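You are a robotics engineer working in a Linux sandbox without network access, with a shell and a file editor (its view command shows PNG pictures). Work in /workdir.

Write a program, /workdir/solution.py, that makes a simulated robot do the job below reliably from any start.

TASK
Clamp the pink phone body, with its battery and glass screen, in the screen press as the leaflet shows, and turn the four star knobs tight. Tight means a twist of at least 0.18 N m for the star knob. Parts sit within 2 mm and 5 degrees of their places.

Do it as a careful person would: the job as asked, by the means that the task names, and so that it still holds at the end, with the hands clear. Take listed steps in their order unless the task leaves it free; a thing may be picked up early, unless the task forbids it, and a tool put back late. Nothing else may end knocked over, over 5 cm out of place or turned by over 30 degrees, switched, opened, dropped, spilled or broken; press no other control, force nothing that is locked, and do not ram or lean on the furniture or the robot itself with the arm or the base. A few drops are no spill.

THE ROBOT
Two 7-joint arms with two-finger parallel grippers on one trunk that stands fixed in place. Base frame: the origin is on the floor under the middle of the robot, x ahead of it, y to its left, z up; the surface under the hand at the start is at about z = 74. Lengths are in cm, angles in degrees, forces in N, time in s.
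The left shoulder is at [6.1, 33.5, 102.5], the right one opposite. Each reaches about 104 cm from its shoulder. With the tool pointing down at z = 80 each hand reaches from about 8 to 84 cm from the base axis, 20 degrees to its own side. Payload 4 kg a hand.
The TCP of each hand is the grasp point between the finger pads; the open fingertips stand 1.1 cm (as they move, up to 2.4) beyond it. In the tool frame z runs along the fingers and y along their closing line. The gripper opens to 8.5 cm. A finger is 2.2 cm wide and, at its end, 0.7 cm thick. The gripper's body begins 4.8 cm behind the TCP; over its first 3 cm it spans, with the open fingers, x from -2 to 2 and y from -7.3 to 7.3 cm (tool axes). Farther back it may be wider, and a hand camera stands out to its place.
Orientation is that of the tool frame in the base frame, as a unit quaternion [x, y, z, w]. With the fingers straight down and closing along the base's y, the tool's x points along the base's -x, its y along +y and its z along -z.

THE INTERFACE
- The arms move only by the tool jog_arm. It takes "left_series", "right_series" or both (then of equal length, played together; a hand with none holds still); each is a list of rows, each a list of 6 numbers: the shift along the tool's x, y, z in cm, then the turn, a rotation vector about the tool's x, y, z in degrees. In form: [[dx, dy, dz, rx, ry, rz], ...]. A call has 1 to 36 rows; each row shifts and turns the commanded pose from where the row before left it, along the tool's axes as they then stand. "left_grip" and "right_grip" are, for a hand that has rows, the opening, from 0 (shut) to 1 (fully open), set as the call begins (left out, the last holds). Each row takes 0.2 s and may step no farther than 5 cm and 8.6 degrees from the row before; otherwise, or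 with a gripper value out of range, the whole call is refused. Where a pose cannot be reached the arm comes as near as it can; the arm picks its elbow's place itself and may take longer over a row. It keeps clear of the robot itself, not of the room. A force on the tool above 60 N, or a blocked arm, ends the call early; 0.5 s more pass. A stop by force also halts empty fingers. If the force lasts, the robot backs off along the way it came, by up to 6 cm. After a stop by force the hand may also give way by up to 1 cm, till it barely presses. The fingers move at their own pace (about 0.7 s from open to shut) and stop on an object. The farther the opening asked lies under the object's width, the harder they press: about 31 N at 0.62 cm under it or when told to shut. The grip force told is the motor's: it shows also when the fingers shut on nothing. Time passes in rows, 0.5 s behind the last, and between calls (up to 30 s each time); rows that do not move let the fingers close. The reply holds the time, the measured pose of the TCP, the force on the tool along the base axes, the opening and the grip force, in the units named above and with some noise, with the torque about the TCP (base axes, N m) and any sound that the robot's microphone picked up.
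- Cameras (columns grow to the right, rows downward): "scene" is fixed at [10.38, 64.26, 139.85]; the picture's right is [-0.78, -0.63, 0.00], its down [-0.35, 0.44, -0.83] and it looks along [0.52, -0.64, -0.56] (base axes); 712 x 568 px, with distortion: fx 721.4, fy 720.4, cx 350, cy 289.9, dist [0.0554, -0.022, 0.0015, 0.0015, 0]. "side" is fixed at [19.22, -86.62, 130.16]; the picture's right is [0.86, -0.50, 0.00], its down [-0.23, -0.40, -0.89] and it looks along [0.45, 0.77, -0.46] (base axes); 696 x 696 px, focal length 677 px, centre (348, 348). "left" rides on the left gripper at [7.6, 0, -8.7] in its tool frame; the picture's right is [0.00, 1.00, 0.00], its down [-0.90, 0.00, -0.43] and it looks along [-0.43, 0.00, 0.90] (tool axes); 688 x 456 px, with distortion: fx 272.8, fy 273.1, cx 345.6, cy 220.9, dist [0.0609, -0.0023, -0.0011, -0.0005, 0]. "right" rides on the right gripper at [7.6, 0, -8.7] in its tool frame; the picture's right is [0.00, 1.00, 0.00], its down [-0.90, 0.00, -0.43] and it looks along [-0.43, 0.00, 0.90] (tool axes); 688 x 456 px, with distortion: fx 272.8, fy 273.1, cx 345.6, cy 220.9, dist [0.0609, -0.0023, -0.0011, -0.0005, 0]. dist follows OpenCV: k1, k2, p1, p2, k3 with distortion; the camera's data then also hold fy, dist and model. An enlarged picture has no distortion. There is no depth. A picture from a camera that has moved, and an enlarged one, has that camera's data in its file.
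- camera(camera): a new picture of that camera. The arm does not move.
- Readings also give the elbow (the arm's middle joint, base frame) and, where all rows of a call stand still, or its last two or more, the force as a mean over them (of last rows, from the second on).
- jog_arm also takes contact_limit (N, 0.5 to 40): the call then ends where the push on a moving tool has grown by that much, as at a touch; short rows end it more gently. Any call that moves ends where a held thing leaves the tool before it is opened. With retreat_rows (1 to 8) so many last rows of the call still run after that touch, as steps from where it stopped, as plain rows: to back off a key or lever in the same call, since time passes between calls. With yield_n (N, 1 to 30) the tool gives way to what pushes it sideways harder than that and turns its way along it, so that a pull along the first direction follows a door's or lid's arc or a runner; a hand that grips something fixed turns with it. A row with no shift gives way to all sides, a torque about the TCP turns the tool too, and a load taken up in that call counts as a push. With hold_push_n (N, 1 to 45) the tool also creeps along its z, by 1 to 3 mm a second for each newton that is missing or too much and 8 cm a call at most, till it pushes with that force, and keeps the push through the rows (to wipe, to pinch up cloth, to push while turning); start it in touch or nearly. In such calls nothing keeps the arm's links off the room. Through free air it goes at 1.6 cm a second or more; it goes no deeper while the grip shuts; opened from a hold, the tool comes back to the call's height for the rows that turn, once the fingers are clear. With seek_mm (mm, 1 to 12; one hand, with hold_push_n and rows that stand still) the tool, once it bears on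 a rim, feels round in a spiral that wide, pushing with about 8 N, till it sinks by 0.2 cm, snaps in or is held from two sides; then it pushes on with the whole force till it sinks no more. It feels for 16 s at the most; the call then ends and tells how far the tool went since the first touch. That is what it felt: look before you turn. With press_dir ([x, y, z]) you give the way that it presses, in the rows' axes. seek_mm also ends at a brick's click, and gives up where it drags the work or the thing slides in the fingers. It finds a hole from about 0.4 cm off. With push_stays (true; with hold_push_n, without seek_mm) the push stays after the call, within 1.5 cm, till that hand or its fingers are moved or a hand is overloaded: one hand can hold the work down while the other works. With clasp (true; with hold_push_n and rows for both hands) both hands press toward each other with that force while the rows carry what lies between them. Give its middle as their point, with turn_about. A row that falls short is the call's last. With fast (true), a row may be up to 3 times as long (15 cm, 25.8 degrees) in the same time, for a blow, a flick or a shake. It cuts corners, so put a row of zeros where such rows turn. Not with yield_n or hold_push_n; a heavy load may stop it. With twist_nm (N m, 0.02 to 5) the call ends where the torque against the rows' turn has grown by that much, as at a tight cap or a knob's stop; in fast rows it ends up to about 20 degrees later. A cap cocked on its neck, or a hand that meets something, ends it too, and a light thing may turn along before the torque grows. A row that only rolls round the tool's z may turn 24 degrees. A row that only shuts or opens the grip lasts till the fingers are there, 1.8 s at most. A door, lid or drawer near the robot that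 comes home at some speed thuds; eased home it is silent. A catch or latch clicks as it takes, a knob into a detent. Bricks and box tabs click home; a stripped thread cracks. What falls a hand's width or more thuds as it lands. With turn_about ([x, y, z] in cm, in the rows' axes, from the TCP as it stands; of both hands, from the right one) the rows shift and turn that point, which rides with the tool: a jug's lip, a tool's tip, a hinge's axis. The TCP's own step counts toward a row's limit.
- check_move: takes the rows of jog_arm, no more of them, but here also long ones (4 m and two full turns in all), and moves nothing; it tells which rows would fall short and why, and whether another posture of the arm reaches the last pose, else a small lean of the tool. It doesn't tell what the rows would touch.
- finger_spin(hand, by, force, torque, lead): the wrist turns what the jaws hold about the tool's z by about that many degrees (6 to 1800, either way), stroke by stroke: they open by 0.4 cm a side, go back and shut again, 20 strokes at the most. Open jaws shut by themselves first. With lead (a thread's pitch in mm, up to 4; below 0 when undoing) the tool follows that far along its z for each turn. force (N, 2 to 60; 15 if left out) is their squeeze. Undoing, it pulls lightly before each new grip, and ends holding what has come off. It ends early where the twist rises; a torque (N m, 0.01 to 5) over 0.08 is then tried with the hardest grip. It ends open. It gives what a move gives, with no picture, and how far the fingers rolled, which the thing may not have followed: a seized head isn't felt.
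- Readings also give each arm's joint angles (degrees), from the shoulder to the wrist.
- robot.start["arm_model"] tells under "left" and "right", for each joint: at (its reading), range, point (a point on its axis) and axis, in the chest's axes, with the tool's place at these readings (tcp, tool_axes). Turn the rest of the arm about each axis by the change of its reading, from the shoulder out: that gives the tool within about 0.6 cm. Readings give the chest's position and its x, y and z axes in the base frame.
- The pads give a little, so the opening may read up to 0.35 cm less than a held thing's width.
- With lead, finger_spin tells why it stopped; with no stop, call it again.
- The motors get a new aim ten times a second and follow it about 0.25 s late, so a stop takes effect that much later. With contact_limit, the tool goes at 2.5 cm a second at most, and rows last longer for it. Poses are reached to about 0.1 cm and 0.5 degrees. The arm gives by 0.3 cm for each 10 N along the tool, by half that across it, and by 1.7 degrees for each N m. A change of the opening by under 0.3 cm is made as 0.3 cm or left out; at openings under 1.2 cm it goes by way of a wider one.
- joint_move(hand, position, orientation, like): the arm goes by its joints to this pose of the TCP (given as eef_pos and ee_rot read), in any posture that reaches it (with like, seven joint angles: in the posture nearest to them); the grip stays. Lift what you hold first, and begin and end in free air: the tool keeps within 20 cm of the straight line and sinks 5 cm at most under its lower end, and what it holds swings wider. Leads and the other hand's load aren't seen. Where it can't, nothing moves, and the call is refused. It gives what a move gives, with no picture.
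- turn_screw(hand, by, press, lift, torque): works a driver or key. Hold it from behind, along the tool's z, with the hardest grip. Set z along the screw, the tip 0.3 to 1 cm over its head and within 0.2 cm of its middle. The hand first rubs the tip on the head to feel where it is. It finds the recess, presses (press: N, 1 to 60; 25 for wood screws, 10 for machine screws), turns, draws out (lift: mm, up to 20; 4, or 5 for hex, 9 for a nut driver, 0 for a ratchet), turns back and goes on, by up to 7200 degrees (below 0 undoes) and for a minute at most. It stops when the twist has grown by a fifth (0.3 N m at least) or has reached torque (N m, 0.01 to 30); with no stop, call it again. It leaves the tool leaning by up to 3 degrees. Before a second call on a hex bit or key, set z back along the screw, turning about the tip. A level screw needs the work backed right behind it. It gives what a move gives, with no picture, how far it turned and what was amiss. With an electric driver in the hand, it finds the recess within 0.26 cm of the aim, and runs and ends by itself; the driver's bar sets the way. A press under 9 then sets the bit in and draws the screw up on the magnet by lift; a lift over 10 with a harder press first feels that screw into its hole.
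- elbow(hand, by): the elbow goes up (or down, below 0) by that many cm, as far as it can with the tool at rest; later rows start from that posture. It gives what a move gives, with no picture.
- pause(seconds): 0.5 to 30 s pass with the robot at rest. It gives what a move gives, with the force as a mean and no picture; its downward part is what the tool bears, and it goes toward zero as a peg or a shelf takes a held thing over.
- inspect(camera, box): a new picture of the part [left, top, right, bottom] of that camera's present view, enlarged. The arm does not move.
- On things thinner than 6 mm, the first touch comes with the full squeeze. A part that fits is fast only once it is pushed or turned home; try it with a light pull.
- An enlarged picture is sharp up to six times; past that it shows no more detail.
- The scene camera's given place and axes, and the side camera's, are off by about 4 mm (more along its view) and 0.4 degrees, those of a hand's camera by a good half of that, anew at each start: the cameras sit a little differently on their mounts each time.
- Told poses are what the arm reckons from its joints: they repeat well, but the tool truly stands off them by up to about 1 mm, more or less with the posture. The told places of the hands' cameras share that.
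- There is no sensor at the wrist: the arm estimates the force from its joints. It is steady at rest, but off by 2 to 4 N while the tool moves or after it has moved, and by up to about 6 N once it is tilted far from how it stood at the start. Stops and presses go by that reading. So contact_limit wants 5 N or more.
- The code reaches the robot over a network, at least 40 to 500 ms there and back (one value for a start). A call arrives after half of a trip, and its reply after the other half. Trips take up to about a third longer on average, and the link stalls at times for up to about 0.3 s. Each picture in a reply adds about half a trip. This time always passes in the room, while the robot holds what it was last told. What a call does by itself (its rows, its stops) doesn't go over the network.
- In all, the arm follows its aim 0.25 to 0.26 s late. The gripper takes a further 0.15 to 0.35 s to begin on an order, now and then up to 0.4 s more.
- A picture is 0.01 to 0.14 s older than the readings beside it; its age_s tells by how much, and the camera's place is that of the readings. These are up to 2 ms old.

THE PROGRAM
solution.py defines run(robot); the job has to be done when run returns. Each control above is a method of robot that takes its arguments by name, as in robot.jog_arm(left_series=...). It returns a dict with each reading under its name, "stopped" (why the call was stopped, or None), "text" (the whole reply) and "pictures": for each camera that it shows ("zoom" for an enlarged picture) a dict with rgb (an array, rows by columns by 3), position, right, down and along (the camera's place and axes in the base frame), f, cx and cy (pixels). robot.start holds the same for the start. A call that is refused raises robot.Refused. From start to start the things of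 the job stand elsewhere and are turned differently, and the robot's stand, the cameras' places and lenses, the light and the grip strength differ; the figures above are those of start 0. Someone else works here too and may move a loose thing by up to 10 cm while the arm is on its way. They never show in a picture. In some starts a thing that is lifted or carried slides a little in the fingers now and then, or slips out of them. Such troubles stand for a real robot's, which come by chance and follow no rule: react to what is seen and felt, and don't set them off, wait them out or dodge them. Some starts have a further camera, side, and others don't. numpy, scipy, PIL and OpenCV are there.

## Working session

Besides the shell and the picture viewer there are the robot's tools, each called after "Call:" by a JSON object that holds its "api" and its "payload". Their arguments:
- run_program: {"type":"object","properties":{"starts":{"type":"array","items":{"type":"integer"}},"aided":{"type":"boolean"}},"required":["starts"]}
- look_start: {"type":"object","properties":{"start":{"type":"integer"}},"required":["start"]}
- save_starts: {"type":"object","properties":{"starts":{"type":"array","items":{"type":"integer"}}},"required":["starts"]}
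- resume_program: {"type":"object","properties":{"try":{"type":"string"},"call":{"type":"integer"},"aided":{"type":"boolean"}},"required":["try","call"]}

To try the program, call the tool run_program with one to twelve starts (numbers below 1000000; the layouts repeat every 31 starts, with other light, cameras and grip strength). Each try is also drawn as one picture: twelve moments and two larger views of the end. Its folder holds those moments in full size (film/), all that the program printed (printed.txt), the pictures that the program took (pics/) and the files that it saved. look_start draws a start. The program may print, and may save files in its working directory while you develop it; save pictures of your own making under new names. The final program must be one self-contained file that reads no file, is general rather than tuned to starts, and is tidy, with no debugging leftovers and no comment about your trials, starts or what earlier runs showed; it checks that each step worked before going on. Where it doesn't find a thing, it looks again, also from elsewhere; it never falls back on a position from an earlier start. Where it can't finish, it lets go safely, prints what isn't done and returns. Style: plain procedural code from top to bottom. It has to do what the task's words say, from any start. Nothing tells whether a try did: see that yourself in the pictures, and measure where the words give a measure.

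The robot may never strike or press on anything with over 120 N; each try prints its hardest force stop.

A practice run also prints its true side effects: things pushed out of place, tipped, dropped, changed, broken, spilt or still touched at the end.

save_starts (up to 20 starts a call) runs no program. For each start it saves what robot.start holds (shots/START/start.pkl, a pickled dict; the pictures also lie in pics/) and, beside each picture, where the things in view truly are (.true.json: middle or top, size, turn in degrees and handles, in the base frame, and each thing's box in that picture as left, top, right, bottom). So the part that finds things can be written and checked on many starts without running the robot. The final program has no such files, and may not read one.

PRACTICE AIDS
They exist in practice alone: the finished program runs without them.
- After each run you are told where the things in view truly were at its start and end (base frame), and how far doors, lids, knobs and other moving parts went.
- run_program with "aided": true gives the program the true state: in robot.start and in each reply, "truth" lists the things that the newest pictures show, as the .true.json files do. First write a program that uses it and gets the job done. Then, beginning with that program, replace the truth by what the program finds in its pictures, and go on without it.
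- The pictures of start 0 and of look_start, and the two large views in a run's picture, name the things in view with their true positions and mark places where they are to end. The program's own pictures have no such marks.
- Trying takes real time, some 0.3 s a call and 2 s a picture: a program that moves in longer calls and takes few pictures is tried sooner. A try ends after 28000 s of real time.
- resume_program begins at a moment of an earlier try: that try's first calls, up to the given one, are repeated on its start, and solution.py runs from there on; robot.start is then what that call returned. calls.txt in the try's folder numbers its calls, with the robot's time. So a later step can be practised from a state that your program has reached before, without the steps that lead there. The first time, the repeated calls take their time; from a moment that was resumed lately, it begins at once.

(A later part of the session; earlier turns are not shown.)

Call:
{"api": "run_program", "payload": {"starts": [0,3,5,6,10,12,13,14,15,16,17,18]}}

```text
start 0: the program ran to its end; ended at 1540 s after 924 calls; force stops 0; side effects: none; picture: runs/021_start0/film.png
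truly, at the start (base frame, cm): corner guide middle [84.9, -25.9, 75.2], turned -129.0 degrees; corner guide middle [75.4, 3.4, 75.2], turned 148.0 degrees; corner guide middle [72.1, -11.4, 75.2], turned 104.0 degrees; corner guide middle [49.2, -25.5, 75.2], turned 4.0 degrees; pink phone body middle [42.9, 14.2, 75.3], turned 25.0 degrees; slim battery middle [46.6, 6.0, 75.2], turned 25.0 degrees; glass screen middle [65.5, 28.4, 75.1], turned -8.0 degrees; foam pad middle [64.3, 19.5, 75.3], turned -8.0 degrees; pressure plate middle [57.4, -20.0, 74.5], turned -81.0 degrees; cross bar middle [69.1, -26.4, 74.5], turned -89.0 degrees; cross bar middle [85.5, -37.1, 74.5], turned -4.0 degrees; star knob middle [71.9, 10.3, 75.0], turned 109.0 degrees; star knob middle [56.1, -35.0, 75.0], turned 80.0 degrees; star knob middle [44.8, -16.8, 75.0], turned 60.0 degrees; star knob middle [71.6, -20.3, 75.0], turned 20.0 degrees; parts rest middle [44.7, 10.1, 74.5], turned -65.0 degrees
truly, at the end (base frame, cm): corner guide middle [63.2, -6.0, 76.6], turned -90.0 degrees; corner guide middle [57.8, -6.0, 76.6], turned 180.0 degrees; corner guide middle [57.9, 6.0, 76.6], turned 90.0 degrees; corner guide middle [63.2, 6.0, 76.6], turned 0.0 degrees; pink phone body middle [60.6, -0.1, 75.9], turned -90.0 degrees; slim battery middle [60.6, 1.1, 76.1], turned -90.0 degrees; glass screen middle [60.6, -0.1, 76.4], turned -90.0 degrees; foam pad middle [60.6, 0.0, 76.9], turned -90.0 degrees; pressure plate middle [60.5, 0.1, 77.7], turned -90.0 degrees; cross bar middle [60.5, -3.7, 78.7], turned -90.0 degrees; cross bar middle [60.6, 3.6, 78.7], turned -90.0 degrees; star knob middle [55.7, 3.6, 80.2], turned -85.0 degrees; star knob middle [55.7, -3.6, 80.2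], turned -24.0 degrees; star knob middle [65.3, 3.6, 80.2], turned -82.0 degrees; star knob middle [65.3, -3.6, 80.2], turned -87.0 degrees; purple cell middle [52.4, -46.5, 77.6], turned -90.0 degrees
Done: the phone is clamped and the four star knobs are tight.
[334 496s] MISSED bar; [335 498s] AGAIN bar; [738 1326s] ROUND [41. 43. 38. 36.] [0.17 0.24 0.24 0.14]; [830 1428s] ROUND [17. 17. 21. 23.] [0.38 0.44 0.3  0.37]; [923 1536s] ROUND [4. 4. 3. 3.] [0.33 0.39 0.31 0.35]; [924 1540s] END cpu 79 real 3773

start 3: the program ran to its end; ended at 1591 s after 955 calls; force stops 0; side effects: none; picture: runs/021_start3/film.png
truly, at the start (base frame, cm): corner guide middle [53.0, -3.2, 75.2], turned -74.0 degrees; corner guide middle [78.0, -31.5, 75.2], turned -11.0 degrees; corner guide middle [78.8, -9.2, 75.2], turned -153.0 degrees; corner guide middle [66.7, -14.0, 75.2], turned 49.0 degrees; pink phone body middle [59.0, 28.1, 75.3], turned 13.0 degrees; slim battery middle [61.1, 19.4, 75.2], turned 13.0 degrees; glass screen middle [75.0, 24.8, 75.1], turned 0.0 degrees; foam pad middle [75.0, 15.8, 75.3], turned 0.0 degrees; pressure plate middle [45.3, -32.4, 74.5], turned 166.0 degrees; cross bar middle [53.7, -18.9, 74.5], turned 14.0 degrees; cross bar middle [71.4, -25.1, 74.5], turned -88.0 degrees; star knob middle [70.5, -33.9, 75.0], turned 72.0 degrees; star knob middle [57.4, -31.9, 75.0], turned -146.0 degrees; star knob middle [74.6, -18.5, 75.0], turned 12.0 degrees; star knob middle [87.6, -26.8, 75.0], turned 139.0 degrees; purple cell middle [57.4, -46.5, 77.6], turned -90.0 degrees
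truly, at the end (base frame, cm): corner guide middle [68.2, -6.0, 76.6], turned -90.0 degrees; corner guide middle [62.8, -6.0, 76.6], turned -180.0 degrees; corner guide middle [68.2, 6.0, 76.6], turned 0.0 degrees; corner guide middle [62.8, 6.0, 76.6], turned 90.0 degrees; pink phone body middle [65.6, -0.1, 75.9], turned -90.0 degrees; slim battery middle [65.6, 1.1, 76.1], turned -90.0 degrees; glass screen middle [65.5, -0.1, 76.4], turned -90.0 degrees; foam pad middle [65.5, -0.1, 76.9], turned -90.0 degrees; pressure plate middle [65.5, 0.1, 77.7], turned -90.0 degrees; cross bar middle [65.5, 3.6, 78.7], turned 90.0 degrees; cross bar middle [65.5, -3.7, 78.7], turned -90.0 degrees; star knob middle [70.3, -3.6, 80.2], turned -45.0 degrees; star knob middle [60.7, -3.6, 80.2], turned 82.0 degrees; star knob middle [60.7, 3.6, 80.2], turned -155.0 degrees; star knob middle [70.3, 3.6, 80.2], turned 149.0 degrees; yellow lead middle [45.8, 49.0, 74.2]
Done: the phone is clamped and the four star knobs are tight.
[133 187s] RETRY guide [0. 0.]; [765 1353s] ROUND [44. 43. 45. 44.] [0.19 0.19 0.2  0.17]; [860 1472s] ROUND [25. 22. 27. 23.] [0.52 0.48 0.47 0.5 ]; [954 1586s] ROUND [ 4. 11.  7. 10.] [0.5  0.53 0.44 0.52]; [955 1591s] END cpu 66 real 3835

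start 5: the program ran to its end; ended at 1610 s after 968 calls; force stops 0; side effects: none; picture: runs/021_start5/film.png
truly, at the start (base frame, cm): corner guide middle [41.6, -25.4, 75.2], turned -6.0 degrees; corner guide middle [40.9, 5.9, 75.2], turned 179.0 degrees; corner guide middle [73.5, -18.4, 75.2], turned 69.0 degrees; corner guide middle [49.5, 1.6, 75.2], turned -164.0 degrees; pink phone body middle [42.4, 30.2, 75.3], turned 14.0 degrees; slim battery middle [44.6, 21.5, 75.2], turned 14.0 degrees; glass screen middle [69.5, 40.0, 75.1], turned -2.0 degrees; foam pad middle [69.2, 31.0, 75.3], turned -2.0 degrees; pressure plate middle [64.0, -23.5, 74.5], turned -67.0 degrees; cross bar middle [72.7, 18.7, 74.5], turned -15.0 degrees; cross bar middle [82.8, -19.0, 74.5], turned 155.0 degrees; star knob middle [58.6, -10.0, 75.0], turned 122.0 degrees; star knob middle [43.1, -14.8, 75.0], turned -162.0 degrees; star knob middle [72.9, -2.4, 75.0], turned -99.0 degrees; star knob middle [46.1, -24.4, 75.0], turned -98.0 degrees; purple cell middle [52.4, -36.5, 77.6], turned -90.0 degrees
truly, at the end (base frame, cm): corner guide middle [63.2, 16.0, 76.6], turned 0.0 degrees; corner guide middle [63.2, 4.1, 76.6], turned -90.0 degrees; corner guide middle [57.9, 16.0, 76.6], turned 90.0 degrees; corner guide middle [57.9, 4.1, 76.6], turned 180.0 degrees; pink phone body middle [60.6, 10.0, 75.9], turned -90.0 degrees; slim battery middle [60.7, 11.1, 76.1], turned -90.0 degrees; glass screen middle [60.5, 10.0, 76.4], turned -90.0 degrees; foam pad middle [60.4, 10.0, 76.9], turned -90.0 degrees; pressure plate middle [60.5, 10.1, 77.7], turned 90.0 degrees; cross bar middle [60.5, 6.4, 78.7], turned -90.0 degrees; cross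 bar middle [60.5, 13.6, 78.7], turned 90.0 degrees; star knob middle [55.7, 6.4, 80.2], turned -22.0 degrees; star knob middle [55.7, 13.6, 80.2], turned 97.0 degrees; star knob middle [65.3, 6.4, 80.2], turned 81.0 degrees; star knob middle [65.3, 13.6, 80.2], turned 162.0 degrees; purple cell middle [52.4, -44.5, 77.6], turned -90.0 degrees
Done: the phone is clamped and the four star knobs are tight.
[163 243s] RETRY guide [0. 0.]; [312 460s] RETRY plate [0. 0.]; [341 501s] SLIPPED bar [71.36 18.1  85.55]; [343 505s] UNSEATED bar; [365 548s] ASIDE bar [44.49  3.96 74.03] 5 0.0; [779 1387s] ROUND [41. 43. 44. 41.] [0.09 0.15 0.19 0.24]; [874 1499s] ROUND [21. 23. 31. 17.] [0.33 0.46 0.44 0.45]; [967 1606s] ROUND [7. 4. 2. 8.] [0.43 0.42 0.49 0.41]; [968 1610s] END cpu 79 real 3948

start 6: the program ran to its end; ended at 1396 s after 906 calls; force stops 0; side effects: none; picture: runs/021_start6/film.png
truly, at the start (base frame, cm): corner guide middle [49.0, 11.0, 75.2], turned -125.0 degrees; corner guide middle [57.2, -5.5, 75.2], turned 114.0 degrees; corner guide middle [52.2, 1.0, 75.2], turned 57.0 degrees; corner guide middle [46.5, 5.0, 75.2], turned 93.0 degrees; pink phone body middle [48.8, 43.0, 75.3], turned 12.0 degrees; slim battery middle [50.8, 34.2, 75.2], turned 12.0 degrees; glass screen middle [71.2, 41.1, 75.1], turned -4.0 degrees; foam pad middle [70.6, 32.1, 75.3], turned -4.0 degrees; pressure plate middle [52.3, -20.3, 74.5], turned 25.0 degrees; cross bar middle [73.5, 20.9, 74.5], turned 142.0 degrees; cross bar middle [81.7, -15.4, 74.5], turned -156.0 degrees; star knob middle [67.5, -11.4, 75.0], turned -52.0 degrees; star knob middle [65.2, -16.5, 75.0], turned 180.0 degrees; star knob middle [72.1, 8.8, 75.0],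 turned 175.0 degrees; star knob middle [71.9, -1.7, 75.0], turned -131.0 degrees; parts rest middle [49.8, 38.6, 74.5], turned -78.0 degrees
truly, at the end (base frame, cm): corner guide middle [63.2, 9.0, 76.6], turned -90.0 degrees; corner guide middle [57.8, 9.1, 76.6], turned 179.0 degrees; corner guide middle [58.0, 20.9, 76.6], turned 89.0 degrees; corner guide middle [63.3, 20.9, 76.6], turned 0.0 degrees; pink phone body middle [60.6, 15.0, 75.9], turned -91.0 degrees; slim battery middle [60.7, 16.1, 76.1], turned -91.0 degrees; glass screen middle [60.6, 14.9, 76.4], turned -91.0 degrees; foam pad middle [60.6, 15.0, 76.9], turned -91.0 degrees; pressure plate middle [60.5, 14.9, 77.7], turned -91.0 degrees; cross bar middle [60.6, 18.6, 78.7], turned 90.0 degrees; cross bar middle [60.5, 11.4, 78.7], turned 89.0 degrees; star knob middle [55.8, 18.7, 80.2], turned 151.0 degrees; star knob middle [55.7, 11.5, 80.2], turned 35.0 degrees; star knob middle [65.4, 18.6, 80.2], turned 38.0 degrees; star knob middle [65.3, 11.4, 80.2], turned 85.0 degrees; purple cell middle [52.4, -43.5, 77.6], turned -90.0 degrees
Done: the phone is clamped and the four star knobs are tight.
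[720 1196s] ROUND [43. 41. 44. 44.] [0.18 0.15 0.1  0.19]; [813 1296s] ROUND [22. 25. 30. 24.] [0.37 0.47 0.48 0.58]; [905 1392s] ROUND [12.  8.  3.  8.] [0.51 0.35 0.42 0.44]; [906 1396s] END cpu 60 real 3407

start 10: the program ran to its end; ended at 1955 s after 1007 calls; force stops 0; side effects: none; picture: runs/021_start10/film.png
truly, at the start (base frame, cm): corner guide middle [82.4, 10.4, 75.2], turned -92.0 degrees; corner guide middle [82.7, -7.4, 75.2], turned -152.0 degrees; corner guide middle [83.8, -39.2, 75.2], turned 110.0 degrees; corner guide middle [49.7, -32.3, 75.2], turned -164.0 degrees; pink phone body middle [51.7, 13.8, 75.3], turned 20.0 degrees; slim battery middle [54.8, 5.3, 75.2], turned 20.0 degrees; glass screen middle [72.8, 21.8, 75.1], turned -8.0 degrees; foam pad middle [71.5, 12.9, 75.3], turned -8.0 degrees; pressure plate middle [56.5, -13.4, 74.5], turned 111.0 degrees; cross bar middle [76.4, -19.5, 74.5], turned 89.0 degrees; cross bar middle [63.7, -30.5, 74.5], turned -84.0 degrees; star knob middle [66.8, -35.5, 75.0], turned -116.0 degrees; star knob middle [49.0, -26.3, 75.0], turned -116.0 degrees; star knob middle [75.1, -31.0, 75.0], turned 105.0 degrees; star knob middle [74.6, -38.4, 75.0], turned 99.0 degrees; parts rest middle [53.3, 9.5, 74.5], turned -70.0 degrees
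truly, at the end (base frame, cm): corner guide middle [73.2, 0.9, 76.6], turned 0.0 degrees; corner guide middle [73.1, -11.0, 76.6], turned -90.0 degrees; corner guide middle [67.8, 1.0, 76.6], turned 90.0 degrees; corner guide middle [67.7, -11.0, 76.6], turned 180.0 degrees; pink phone body middle [70.4, -5.0, 75.9], turned -90.0 degrees; slim battery middle [70.5, -3.8, 76.1], turned -90.0 degrees; glass screen middle [70.5, -5.0, 76.4], turned -90.0 degrees; foam pad middle [70.4, -5.0, 76.9], turned -91.0 degrees; pressure plate middle [70.5, -5.0, 77.7], turned 90.0 degrees; cross bar middle [70.5, -1.4, 78.7], turned 89.0 degrees; cross bar middle [70.5, -8.6, 78.7], turned -91.0 degrees; star knob middle [75.2, -8.7, 80.2], turned -3.0 degrees; star knob middle [75.3, -1.5, 80.2], turned 3.0 degrees; star knob middle [65.7, -1.4, 80.2], turned -29.0 degrees; star knob middle [65.6, -8.6, 80.2], turned -33.0 degrees; yellow lead middle [50.8, 44.0, 74.2]
Done: the phone is clamped and the four star knobs are tight.
[822 1679s] ROUND [44. 43. 44. 40.] [0.15 0.13 0.13 0.19]; [914 1814s] ROUND [24. 18. 34. 21.] [0.44 0.46 0.44 0.42]; [1006 1950s] ROUND [4. 3. 2. 5.] [0.35 0.39 0.32 0.37]; [1007 1954s] END cpu 60 real 4742

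start 12: the program ran to its end; ended at 1317 s after 815 calls; force stops 0; side effects: none; picture: runs/021_start12/film.png
truly, at the start (base frame, cm): corner guide middle [49.4, -9.0, 75.2], turned -25.0 degrees; corner guide middle [73.9, -21.9, 75.2], turned 71.0 degrees; corner guide middle [47.1, 1.6, 75.2], turned -9.0 degrees; corner guide middle [71.9, 8.9, 75.2], turned -1.0 degrees; pink phone body middle [39.5, 20.4, 75.3], turned 35.0 degrees; slim battery middle [44.6, 13.0, 75.2], turned 35.0 degrees; glass screen middle [71.9, 29.2, 75.1], turned -14.0 degrees; foam pad middle [69.8, 20.4, 75.3], turned -14.0 degrees; pressure plate middle [59.6, -28.8, 74.5], turned -173.0 degrees; cross bar middle [84.4, -29.7, 74.5], turned 31.0 degrees; cross bar middle [64.4, -21.2, 74.5], turned -99.0 degrees; star knob middle [74.8, -1.8, 75.0], turned 30.0 degrees; star knob middle [37.2, -19.5, 75.0], turned 22.0 degrees; star knob middle [47.6, -29.7, 75.0], turned 57.0 degrees; star knob middle [70.9, -9.7, 75.0], turned 53.0 degrees; purple cell middle [52.4, -46.5, 77.6], turned -90.0 degrees
truly, at the end (base frame, cm): corner guide middle [63.2, -6.0, 76.6], turned -90.0 degrees; corner guide middle [57.8, 6.0, 76.6], turned 90.0 degrees; corner guide middle [57.8, -6.0, 76.6], turned -180.0 degrees; corner guide middle [63.2, 6.0, 76.6], turned 0.0 degrees; pink phone body middle [60.5, 0.0, 75.9], turned -90.0 degrees; slim battery middle [60.5, 1.2, 76.1], turned -90.0 degrees; glass screen middle [60.5, -0.1, 76.4], turned -90.0 degrees; foam pad middle [60.5, -0.1, 76.9], turned -90.0 degrees; pressure plate middle [60.5, 0.1, 77.7], turned -90.0 degrees; cross bar middle [60.5, 3.6, 78.7], turned -90.0 degrees; cross bar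 middle [60.6, -3.6, 78.7], turned -90.0 degrees; star knob middle [55.7, 3.6, 80.2], turned -68.0 degrees; star knob middle [55.7, -3.6, 80.2], turned -72.0 degrees; star knob middle [65.3, -3.6, 80.2], turned -74.0 degrees; star knob middle [65.3, 3.6, 80.2], turned -66.0 degrees; purple cell middle [52.4, -46.5, 77.6], turned -90.0 degrees
Done: the phone is clamped and the four star knobs are tight.
[722 1210s] ROUND [36. 35. 36. 35.] [0.16 0.19 0.09 0.15]; [814 1313s] ROUND [11.  9. 14. 13.] [0.22 0.26 0.25 0.28]; [815 1317s] END cpu 63 real 3234

start 13: the program ran to its end; ended at 1384 s after 926 calls; force stops 0; side effects: none; picture: runs/021_start13/film.png
truly, at the start (base frame, cm): corner guide middle [73.4, 10.1, 75.2], turned 12.0 degrees; corner guide middle [46.6, 3.9, 75.2], turned -134.0 degrees; corner guide middle [56.2, -13.0, 75.2], turned 71.0 degrees; corner guide middle [46.7, -22.8, 75.2], turned -124.0 degrees; pink phone body middle [47.0, 23.6, 75.3], turned 6.0 degrees; slim battery middle [47.9, 14.7, 75.2], turned 6.0 degrees; glass screen middle [71.5, 30.2, 75.1], turned 0.0 degrees; foam pad middle [71.5, 21.2, 75.3], turned 0.0 degrees; pressure plate middle [64.4, -30.2, 74.5], turned 85.0 degrees; cross bar middle [67.9, -13.8, 74.5], turned -83.0 degrees; cross bar middle [75.6, -28.2, 74.5], turned 81.0 degrees; star knob middle [37.2, -16.5, 75.0], turned 159.0 degrees; star knob middle [89.6, -26.2, 75.0], turned -162.0 degrees; star knob middle [58.8, -20.2, 75.0], turned 28.0 degrees; star knob middle [71.2, -4.7, 75.0], turned 26.0 degrees; parts rest middle [47.4, 19.1, 74.5], turned -84.0 degrees
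truly, at the end (base frame, cm): corner guide middle [63.2, 6.0, 76.6], turned 0.0 degrees; corner guide middle [57.9, -6.0, 76.6], turned -180.0 degrees; corner guide middle [57.8, 6.0, 76.6], turned 91.0 degrees; corner guide middle [63.2, -6.0, 76.6], turned -90.0 degrees; pink phone body middle [60.6, -0.1, 75.9], turned -90.0 degrees; slim battery middle [60.6, 1.1, 76.1], turned -90.0 degrees; glass screen middle [60.5, 0.0, 76.4], turned -90.0 degrees; foam pad middle [60.5, 0.0, 76.9], turned -90.0 degrees; pressure plate middle [60.6, 0.1, 77.7], turned 90.0 degrees; cross bar middle [60.6, -3.6, 78.7], turned -90.0 degrees; cross bar middle [60.5, 3.6, 78.7], turned 90.0 degrees; star knob middle [65.3, 3.6, 80.2], turned 29.0 degrees; star knob middle [55.7, 3.6, 80.2], turned 152.0 degrees; star knob middle [55.7, -3.6, 80.2], turned -93.0 degrees; star knob middle [65.3, -3.6, 80.2], turned -98.0 degrees; purple cell middle [52.4, -46.5, 77.6], turned -90.0 degrees
Done: the phone is clamped and the four star knobs are tight.
[109 143s] RETRY guide [0. 0.]; [740 1195s] ROUND [41. 43. 42. 41.] [0.18 0.17 0.06 0.22]; [833 1289s] ROUND [24. 18. 21. 22.] [0.47 0.39 0.34 0.41]; [925 1380s] ROUND [ 9. 11. 11. 11.] [0.41 0.52 0.44 0.47]; [926 1384s] END cpu 67 real 3438

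start 14: the program ran to its end; ended at 1868 s after 928 calls; force stops 0; side effects: none; picture: runs/021_start14/film.png
truly, at the start (base frame, cm): corner guide middle [48.1, -27.9, 75.2], turned -50.0 degrees; corner guide middle [73.0, -15.7, 75.2], turned -89.0 degrees; corner guide middle [72.6, 18.7, 75.2], turned -75.0 degrees; corner guide middle [83.2, -20.6, 75.2], turned -167.0 degrees; pink phone body middle [43.7, 34.6, 75.3], turned 34.0 degrees; slim battery middle [48.7, 27.1, 75.2], turned 34.0 degrees; glass screen middle [69.1, 41.8, 75.1], turned 1.0 degrees; foam pad middle [69.3, 32.8, 75.3], turned 1.0 degrees; pressure plate middle [50.3, -17.1, 74.5], turned -87.0 degrees; cross bar middle [71.4, -25.9, 74.5], turned -113.0 degrees; cross bar middle [59.2, -3.4, 74.5], turned -83.0 degrees; star knob middle [63.6, -8.7, 75.0], turned 156.0 degrees; star knob middle [35.0, -3.6, 75.0], turned -16.0 degrees; star knob middle [72.4, -3.9, 75.0], turned -50.0 degrees; star knob middle [72.5, 13.0, 75.0], turned 163.0 degrees; press base middle [60.5, 10.0, 76.9], turned -90.0 degrees
truly, at the end (base frame, cm): corner guide middle [57.9, 4.0, 76.6], turned 180.0 degrees; corner guide middle [63.2, 4.0, 76.6], turned -90.0 degrees; corner guide middle [63.2, 15.9, 76.6], turned 0.0 degrees; corner guide middle [57.9, 15.9, 76.6], turned 90.0 degrees; pink phone body middle [60.6, 9.9, 75.9], turned -90.0 degrees; slim battery middle [60.7, 11.1, 76.1], turned -90.0 degrees; glass screen middle [60.6, 9.9, 76.4], turned -90.0 degrees; foam pad middle [60.5, 10.0, 76.9], turned -90.0 degrees; pressure plate middle [60.6, 9.9, 77.7], turned -90.0 degrees; cross bar middle [60.5, 13.6, 78.7], turned -90.0 degrees; cross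 bar middle [60.6, 6.4, 78.7], turned -90.0 degrees; star knob middle [55.7, 6.4, 80.2], turned 53.0 degrees; star knob middle [65.4, 13.6, 80.2], turned -126.0 degrees; star knob middle [55.8, 13.6, 80.2], turned 163.0 degrees; star knob middle [65.3, 6.4, 80.2], turned -11.0 degrees; purple cell middle [52.4, -44.5, 77.6], turned -90.0 degrees
Done: the phone is clamped and the four star knobs are tight.
[73 139s] AGAIN guide; [743 1589s] ROUND [40. 43. 36. 43.] [0.06 0.17 0.17 0.09]; [835 1728s] ROUND [12.  9. 18. 15.] [0.34 0.33 0.28 0.36]; [927 1864s] ROUND [4. 3. 2. 1.] [0.28 0.21 0.33 0.31]; [928 1867s] END cpu 80 real 4427

start 15: the program ran to its end; ended at 2584 s after 1246 calls; force stops 0; side effects: none; picture: runs/021_start15/film.png
truly, at the start (base frame, cm): corner guide middle [41.3, 11.4, 75.2], turned -45.0 degrees; corner guide middle [52.7, -4.2, 75.2], turned -160.0 degrees; corner guide middle [72.6, -21.6, 75.2], turned 127.0 degrees; corner guide middle [70.4, 9.0, 75.2], turned -177.0 degrees; pink phone body middle [47.5, 37.6, 75.3], turned -9.0 degrees; slim battery middle [46.1, 28.7, 75.2], turned -9.0 degrees; glass screen middle [69.7, 38.6, 75.1], turned -21.0 degrees; foam pad middle [66.5, 30.2, 75.3], turned -21.0 degrees; pressure plate middle [54.3, -26.4, 74.5], turned -165.0 degrees; cross bar middle [64.4, -6.0, 74.5], turned -56.0 degrees; cross bar middle [83.5, -22.9, 74.5], turned 147.0 degrees; star knob middle [45.4, -8.9, 75.0], turned -126.0 degrees; star knob middle [59.1, -14.7, 75.0], turned 120.0 degrees; star knob middle [65.1, -13.8, 75.0], turned 104.0 degrees; star knob middle [73.0, -14.5, 75.0], turned 141.0 degrees; parts rest middle [46.8, 33.2, 74.5], turned -99.0 degrees
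truly, at the end (base frame, cm): corner guide middle [63.2, 16.0, 76.6], turned 0.0 degrees; corner guide middle [57.8, 4.1, 76.6], turned 180.0 degrees; corner guide middle [63.2, 4.1, 76.6], turned -90.0 degrees; corner guide middle [57.8, 16.0, 76.6], turned 90.0 degrees; pink phone body middle [60.6, 10.0, 75.9], turned -90.0 degrees; slim battery middle [60.6, 11.1, 76.0], turned -90.0 degrees; glass screen middle [60.5, 10.0, 76.4], turned -90.0 degrees; foam pad middle [60.5, 10.0, 76.8], turned -90.0 degrees; pressure plate middle [60.5, 10.1, 77.7], turned -90.0 degrees; cross bar middle [60.4, 6.5, 78.7], turned -90.0 degrees; cross bar middle [60.4, 13.1, 79.5], turned 86.0 degrees; star knob middle [45.4, -8.9, 75.0], turned -126.0 degrees; star knob middle [59.1, -14.7, 75.0], turned 120.0 degrees; star knob middle [65.1, -13.8, 75.0], turned 104.0 degrees; star knob middle [73.0, -14.5, 75.0], turned 141.0 degrees; purple cell middle [52.4, -44.5, 77.6], turned -90.0 degrees
Not finished: the cross bar was not found. Still to do: cross bar, star knob, tightening the star knobs.
74]; [220 405s] REFUSED; [227 415s] BLOCKED [-0.57 -1.32 -9.06 -2.1   4.63  3.23] [ 1.4  0.3 -0.4]; [227 415s] MISSED guide; [228 416s] AGAIN guide; [244 455s] DETOUR [ 0.24 -0.63 -1.94 -2.75 -0.24 13.66]; [245 456s] REFUSED; [252 467s] BLOCKED [ 0.42  0.03 -5.78 -2.02 -0.43  5.41] [ 0.9  0.5 -0.9]; [252 467s] MISSED guide; [253 468s] AGAIN guide; [311 572s] SLIPPED body [60.61  9.95 79.37]; [483 837s] PRESSING bar; [489 848s] DETOUR [ 0.01 -0.01 -0.   -0.12 -0.09  0.08]; [794 1543s] DETOUR [-2.62  1.1  -0.25 -0.64 -0.17 -2.79]; [969 1953s] NOPLAN bar; [1240 2576s] NOPLAN bar; [1241 2584s] END cpu 693 real 4450

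start 16: the program ran to its end; ended at 1686 s after 943 calls; force stops 0; side effects: none; picture: runs/021_start16/film.png
truly, at the start (base frame, cm): corner guide middle [48.4, 6.1, 75.2], turned 29.0 degrees; corner guide middle [84.1, -35.9, 75.2], turned -172.0 degrees; corner guide middle [56.1, -17.7, 75.2], turned -81.0 degrees; corner guide middle [80.3, 2.3, 75.2], turned 63.0 degrees; pink phone body middle [59.2, 20.6, 75.3], turned -4.0 degrees; slim battery middle [58.5, 11.6, 75.2], turned -4.0 degrees; glass screen middle [75.4, 24.9, 75.1], turned 2.0 degrees; foam pad middle [75.7, 15.9, 75.3], turned 2.0 degrees; pressure plate middle [60.6, -27.7, 74.5], turned -146.0 degrees; cross bar middle [41.6, -9.5, 74.5], turned 89.0 degrees; cross bar middle [45.6, -25.2, 74.5], turned 34.0 degrees; star knob middle [77.4, -24.1, 75.0], turned 2.0 degrees; star knob middle [76.1, -19.0, 75.0], turned 84.0 degrees; star knob middle [79.4, -10.4, 75.0], turned -145.0 degrees; star knob middle [69.5, -42.3, 75.0], turned 57.0 degrees; parts rest middle [58.8, 16.1, 74.5], turned -94.0 degrees
truly, at the end (base frame, cm): corner guide middle [62.8, 0.9, 76.6], turned 90.0 degrees; corner guide middle [62.8, -11.0, 76.6], turned -180.0 degrees; corner guide middle [68.1, -11.0, 76.6], turned -90.0 degrees; corner guide middle [68.1, 0.9, 76.6], turned 0.0 degrees; pink phone body middle [65.5, -5.1, 75.9], turned -90.0 degrees; slim battery middle [65.6, -4.0, 76.1], turned -90.0 degrees; glass screen middle [65.5, -5.1, 76.4], turned -90.0 degrees; foam pad middle [65.5, -5.1, 76.9], turned -90.0 degrees; pressure plate middle [65.5, -5.0, 77.7], turned -90.0 degrees; cross bar middle [65.5, -8.6, 78.7], turned 90.0 degrees; cross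 bar middle [65.5, -1.5, 78.7], turned 90.0 degrees; star knob middle [60.6, -1.4, 80.2], turned -137.0 degrees; star knob middle [70.2, -8.6, 80.2], turned -88.0 degrees; star knob middle [70.2, -1.4, 80.2], turned 27.0 degrees; star knob middle [60.6, -8.6, 80.2], turned -25.0 degrees; yellow lead middle [45.8, 44.0, 74.2]
Done: the phone is clamped and the four star knobs are tight.
[454 723s] NOPLAN knob; [758 1451s] ROUND [44. 38. 36. 39.] [0.12 0.2  0.21 0.14]; [850 1568s] ROUND [25. 17. 16. 15.] [0.27 0.4  0.31 0.35]; [942 1682s] ROUND [2. 4. 5. 3.] [0.35 0.29 0.34 0.36]; [943 1686s] END cpu 75 real 4231

start 17: the program ran to its end; ended at 1668 s after 980 calls; force stops 0; side effects: none; picture: runs/021_start17/film.png
truly, at the start (base frame, cm): corner guide middle [42.5, -12.2, 75.2], turned -116.0 degrees; corner guide middle [53.6, -4.9, 75.2], turned -179.0 degrees; corner guide middle [54.2, -15.9, 75.2], turned -66.0 degrees; corner guide middle [69.9, -24.1, 75.2], turned 95.0 degrees; pink phone body middle [45.9, 11.4, 75.3], turned 24.0 degrees; slim battery middle [49.6, 3.2, 75.2], turned 24.0 degrees; glass screen middle [68.2, 23.8, 75.1], turned 4.0 degrees; foam pad middle [68.9, 14.8, 75.3], turned 4.0 degrees; pressure plate middle [53.2, -36.2, 74.5], turned 8.0 degrees; cross bar middle [69.0, -17.9, 74.5], turned 85.0 degrees; cross bar middle [57.9, -44.7, 74.5], turned -102.0 degrees; star knob middle [65.1, -26.2, 75.0], turned -17.0 degrees; star knob middle [57.1, -21.5, 75.0], turned -62.0 degrees; star knob middle [83.6, -38.2, 75.0], turned -26.0 degrees; star knob middle [86.7, -32.6, 75.0], turned -80.0 degrees; parts rest middle [47.8, 7.3, 74.5], turned -66.0 degrees
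truly, at the end (base frame, cm): corner guide middle [68.2, 1.0, 76.6], turned 0.0 degrees; corner guide middle [62.9, -11.0, 76.6], turned 180.0 degrees; corner guide middle [68.2, -11.0, 76.6], turned -90.0 degrees; corner guide middle [62.9, 1.0, 76.6], turned 90.0 degrees; pink phone body middle [65.5, -5.0, 75.9], turned -90.0 degrees; slim battery middle [65.6, -3.8, 76.1], turned -90.0 degrees; glass screen middle [65.6, -5.0, 76.4], turned -90.0 degrees; foam pad middle [65.6, -5.0, 76.9], turned -90.0 degrees; pressure plate middle [65.6, -4.9, 77.7], turned 90.0 degrees; cross bar middle [65.6, -1.5, 78.7], turned 90.0 degrees; cross bar middle [65.6, -8.7, 78.7], turned -90.0 degrees; star knob middle [60.7, -8.6, 80.2], turned -136.0 degrees; star knob middle [70.3, -8.6, 80.2], turned 160.0 degrees; star knob middle [60.7, -1.4, 80.2], turned -139.0 degrees; star knob middle [70.3, -1.4, 80.2], turned 96.0 degrees; yellow lead middle [45.8, 44.0, 74.2]
Done: the phone is clamped and the four star knobs are tight.
[107 149s] RETRY guide [0. 0.]; [132 181s] MISSED guide; [133 182s] AGAIN guide; [232 343s] MISSED battery; [233 345s] AGAIN battery; [288 441s] AGAIN glass; [795 1446s] ROUND [44. 34. 35. 36.] [0.07 0.18 0.15 0.11]; [887 1559s] ROUND [18. 11. 13. 14.] [0.31 0.28 0.26 0.16]; [979 1664s] ROUND [1. 3. 1. 1.] [0.27 0.25 0.26 0.22]; [980 1668s] END cpu 102 real 4173

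start 18: the program ran to its end; ended at 1969 s after 1389 calls; force stops 0; side effects: none; picture: runs/021_start18/film.png
truly, at the start (base frame, cm): corner guide middle [72.6, -20.7, 75.2], turned -141.0 degrees; corner guide middle [46.1, -1.1, 75.2], turned -136.0 degrees; corner guide middle [81.6, -33.6, 75.2], turned 41.0 degrees; corner guide middle [67.4, -43.2, 75.2], turned -163.0 degrees; pink phone body middle [43.4, 15.9, 75.3], turned 33.0 degrees; slim battery middle [48.4, 8.4, 75.2], turned 33.0 degrees; glass screen middle [68.5, 22.9, 75.1], turned -4.0 degrees; foam pad middle [67.9, 13.9, 75.3], turned -4.0 degrees; pressure plate middle [43.1, -34.6, 74.5], turned 16.0 degrees; cross bar middle [67.5, -32.4, 74.5], turned -14.0 degrees; cross bar middle [45.1, -11.9, 74.5], turned 112.0 degrees; star knob middle [75.5, -29.7, 75.0], turned 164.0 degrees; star knob middle [54.9, -36.0, 75.0], turned -136.0 degrees; star knob middle [71.5, -1.4, 75.0], turned -27.0 degrees; star knob middle [64.8, -22.5, 75.0], turned 117.0 degrees; purple cell middle [52.4, -51.5, 77.6], turned -90.0 degrees
truly, at the end (base frame, cm): corner guide middle [63.2, -11.0, 76.6], turned -90.0 degrees; corner guide middle [57.9, -11.0, 76.6], turned 180.0 degrees; corner guide middle [57.9, 1.0, 76.6], turned 90.0 degrees; corner guide middle [63.2, 1.0, 76.6], turned 0.0 degrees; pink phone body middle [60.6, -5.1, 75.9], turned -90.0 degrees; slim battery middle [60.7, -3.9, 76.1], turned -90.0 degrees; glass screen middle [60.6, -5.1, 76.4], turned -90.0 degrees; foam pad middle [60.6, -5.0, 76.9], turned -90.0 degrees; pressure plate middle [60.6, -4.9, 77.7], turned 90.0 degrees; cross bar middle [60.6, -1.4, 78.7], turned -90.0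 degrees; cross bar middle [60.6, -8.6, 78.7], turned 89.0 degrees; star knob middle [65.3, -8.6, 80.2], turned -28.0 degrees; star knob middle [65.3, -1.4, 80.2], turned 98.0 degrees; star knob middle [55.7, -1.4, 80.2], turned -144.0 degrees; star knob middle [55.7, -8.6, 80.2], turned -25.0 degrees; purple cell middle [52.4, -51.5, 77.6], turned -90.0 degrees
Not finished: a twist of 0.18 N m was not felt on every star knob. Still to do: tightening the star knobs.
8.24 -2.09 83.01]; [179 249s] UNSEATED body; [203 305s] ASIDE body [36.58 -3.04 74.02] 0 0.0; [399 572s] PRESSING bar; [758 1284s] ROUND [37. 37. 36. 44.] [0.15 0.23 0.12 0.16]; [846 1380s] ROUND [ 6. 15.  5. 14.] [0.15 0.32 0.14 0.32]; [938 1482s] ROUND [ 8.  5. 10.  0.] [0.25 0.37 0.24 0.04]; [1028 1579s] ROUND [4. 1. 4. 0.] [0.29 0.36 0.31 0.04]; [1118 1676s] ROUND [1. 1. 1. 0.] [0.38 0.3  0.37 0.06]; [1208 1772s] ROUND [ 1.  1.  1. -0.] [0.31 0.33 0.35 0.03]; [1298 1869s] ROUND [1. 1. 1. 0.] [ 0.35  0.23  0.28 -0.  ]; [1388 1965s] ROUND [1. 1. 1. 1.] [0.28 0.35 0.28 0.07]; [1389 1969s] END cpu 98 real 5031
```

```bash
cd /workdir; dev/lg 021_start18 385 410 140; dev/lg 021_start18 660 1030 170 | grep -v "press \|hover" | awk '/pulled up|ROUND|stopped|STOP/ || (substr($1,2)+0>912 && substr($1,2)+0<940)' | cut -c1-150
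```

```text
[386] held bar [0 0 0.03 0 0.07 -0.] 0.91 0.81 1.0 1.8
[387] press [-0.03 -0.02 0 0.2 -0.09 0.04] 0.69 0.52 98.85
[391] hover [-0.03 -0.01 1.89 -0.29 0.1 0.03] [-1.5 -1. 0.2]
[392] entered [0.01 -0.03 1.16 -0.29 0.1 0.03] 1.7 [-2.5 0.4 0.6]
[393] held bar [0 0 0.02 0.04 -0.06 0.01] 0.92 0.79 1.0 1.8
[394] <jog_arm> stopped in row 12 force
[394] pushed 7 [0.05 0.01 -0.02 -0.25 0.04 0.03] [-3.2 -1.3 3.6]
[395] held bar [0 0 0.03 0.05 -0.11 0.] 0.86 0.5 1.0 1.8
[398] press [-0.03 -0.02 0.01 -0.01 -0.32 0.05] 0.64 0.62 127.54
[399] PLACED bar [0.02 0 0.12 0.11 -1.34 0.02] 0.89 0.52 1.0
[399] PRESSING bar
[402] <jog_arm> stopped in row 9 force
[402] tamped 6 -0.11
[407] tamped 6 -0.14
[690] pulled up [-3.6 4.8] 36.68 0.15 20.7
[713] pulled up [3.6 -4.8] 36.84 0.23 20.5
[736] pulled up [3.6 4.8] 35.61 0.12 20.2
[757] pulled up [-3.6 -4.8] 43.51 0.16 27.0
[758] ROUND [37. 37. 36. 44.] [0.15 0.23 0.12 0.16]
[768] <jog_arm> stopped in row 1 held thing left the tool
[771] <jog_arm> stopped in row 2 held thing left the tool
[778] pulled up [-3.6 4.8] 5.69 0.15 3.1
[801] pulled up [3.6 -4.8] 14.88 0.32 21.8
[812] <jog_arm> stopped in row 1 held thing left the tool
[815] <jog_arm> stopped in row 2 held thing left the tool
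[822] pulled up [3.6 4.8] 5.08 0.14 2.2
[845] pulled up [-3.6 -4.8] 14.33 0.32 21.7
[846] ROUND [6. 15. 5. 14.] [0.15 0.32 0.14 0.32]
[868] pulled up [-3.6 4.8] 8.07 0.25 21.8
[891] pulled up [3.6 -4.8] 4.81 0.37 23.0
[900] <jog_arm> stopped in row 3 held thing left the tool
[901] <jog_arm> stopped in row 3 held thing left the tool
[915] twists [-0.02 -0.1 0.01 0.04 -0.07] [-0.01 -0.06 -0.02 -0.12 -0.07]
[916] knob [-0.04 -0.04 0.05 -0.13 0.08 40.22] 0.92
[916] pulled up [3.6 4.8] 9.75 0.24 21.7
[924] knob [-0.03 -0.06 -0.02 -0.15 0.03 37.59] 0.91
[926] <jog_arm> stopped in row 1 held thing left the tool
[929] <jog_arm> stopped in row 2 held thing left the tool
[930] twists [-0.15 0.07 0.04 -0.14 -0.05] [0 0.16 0.14 0 0.07]
[936] twists [-0.04 -0.03 0.09 -0.03 0.01] [0 -0.09 -0.08 -0.1 -0.]
[937] knob [-0.05 -0.06 -0.02 -0.16 0.05 37.23] 0.89
[937] pulled up [-3.6 -4.8] 0.36 0.04 1.6
[938] ROUND [8. 5. 10 0.] [0.25 0.37 0.24 0.04]
[960] pulled up [-3.6 4.8] 4.31 0.29 23.6
[983] pulled up [3.6 -4.8] 1.26 0.36 21.5
[1006] pulled up [3.6 4.8] 4.13 0.31 23.1
[1016] <jog_arm> stopped in row 1 held thing left the tool
[1019] <jog_arm> stopped in row 2 held thing left the tool
[1027] pulled up [-3.6 -4.8] 0.29 0.04 2.5
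[1028] ROUND [4. 1. 4. 0.] [0.29 0.36 0.31 0.04]
```

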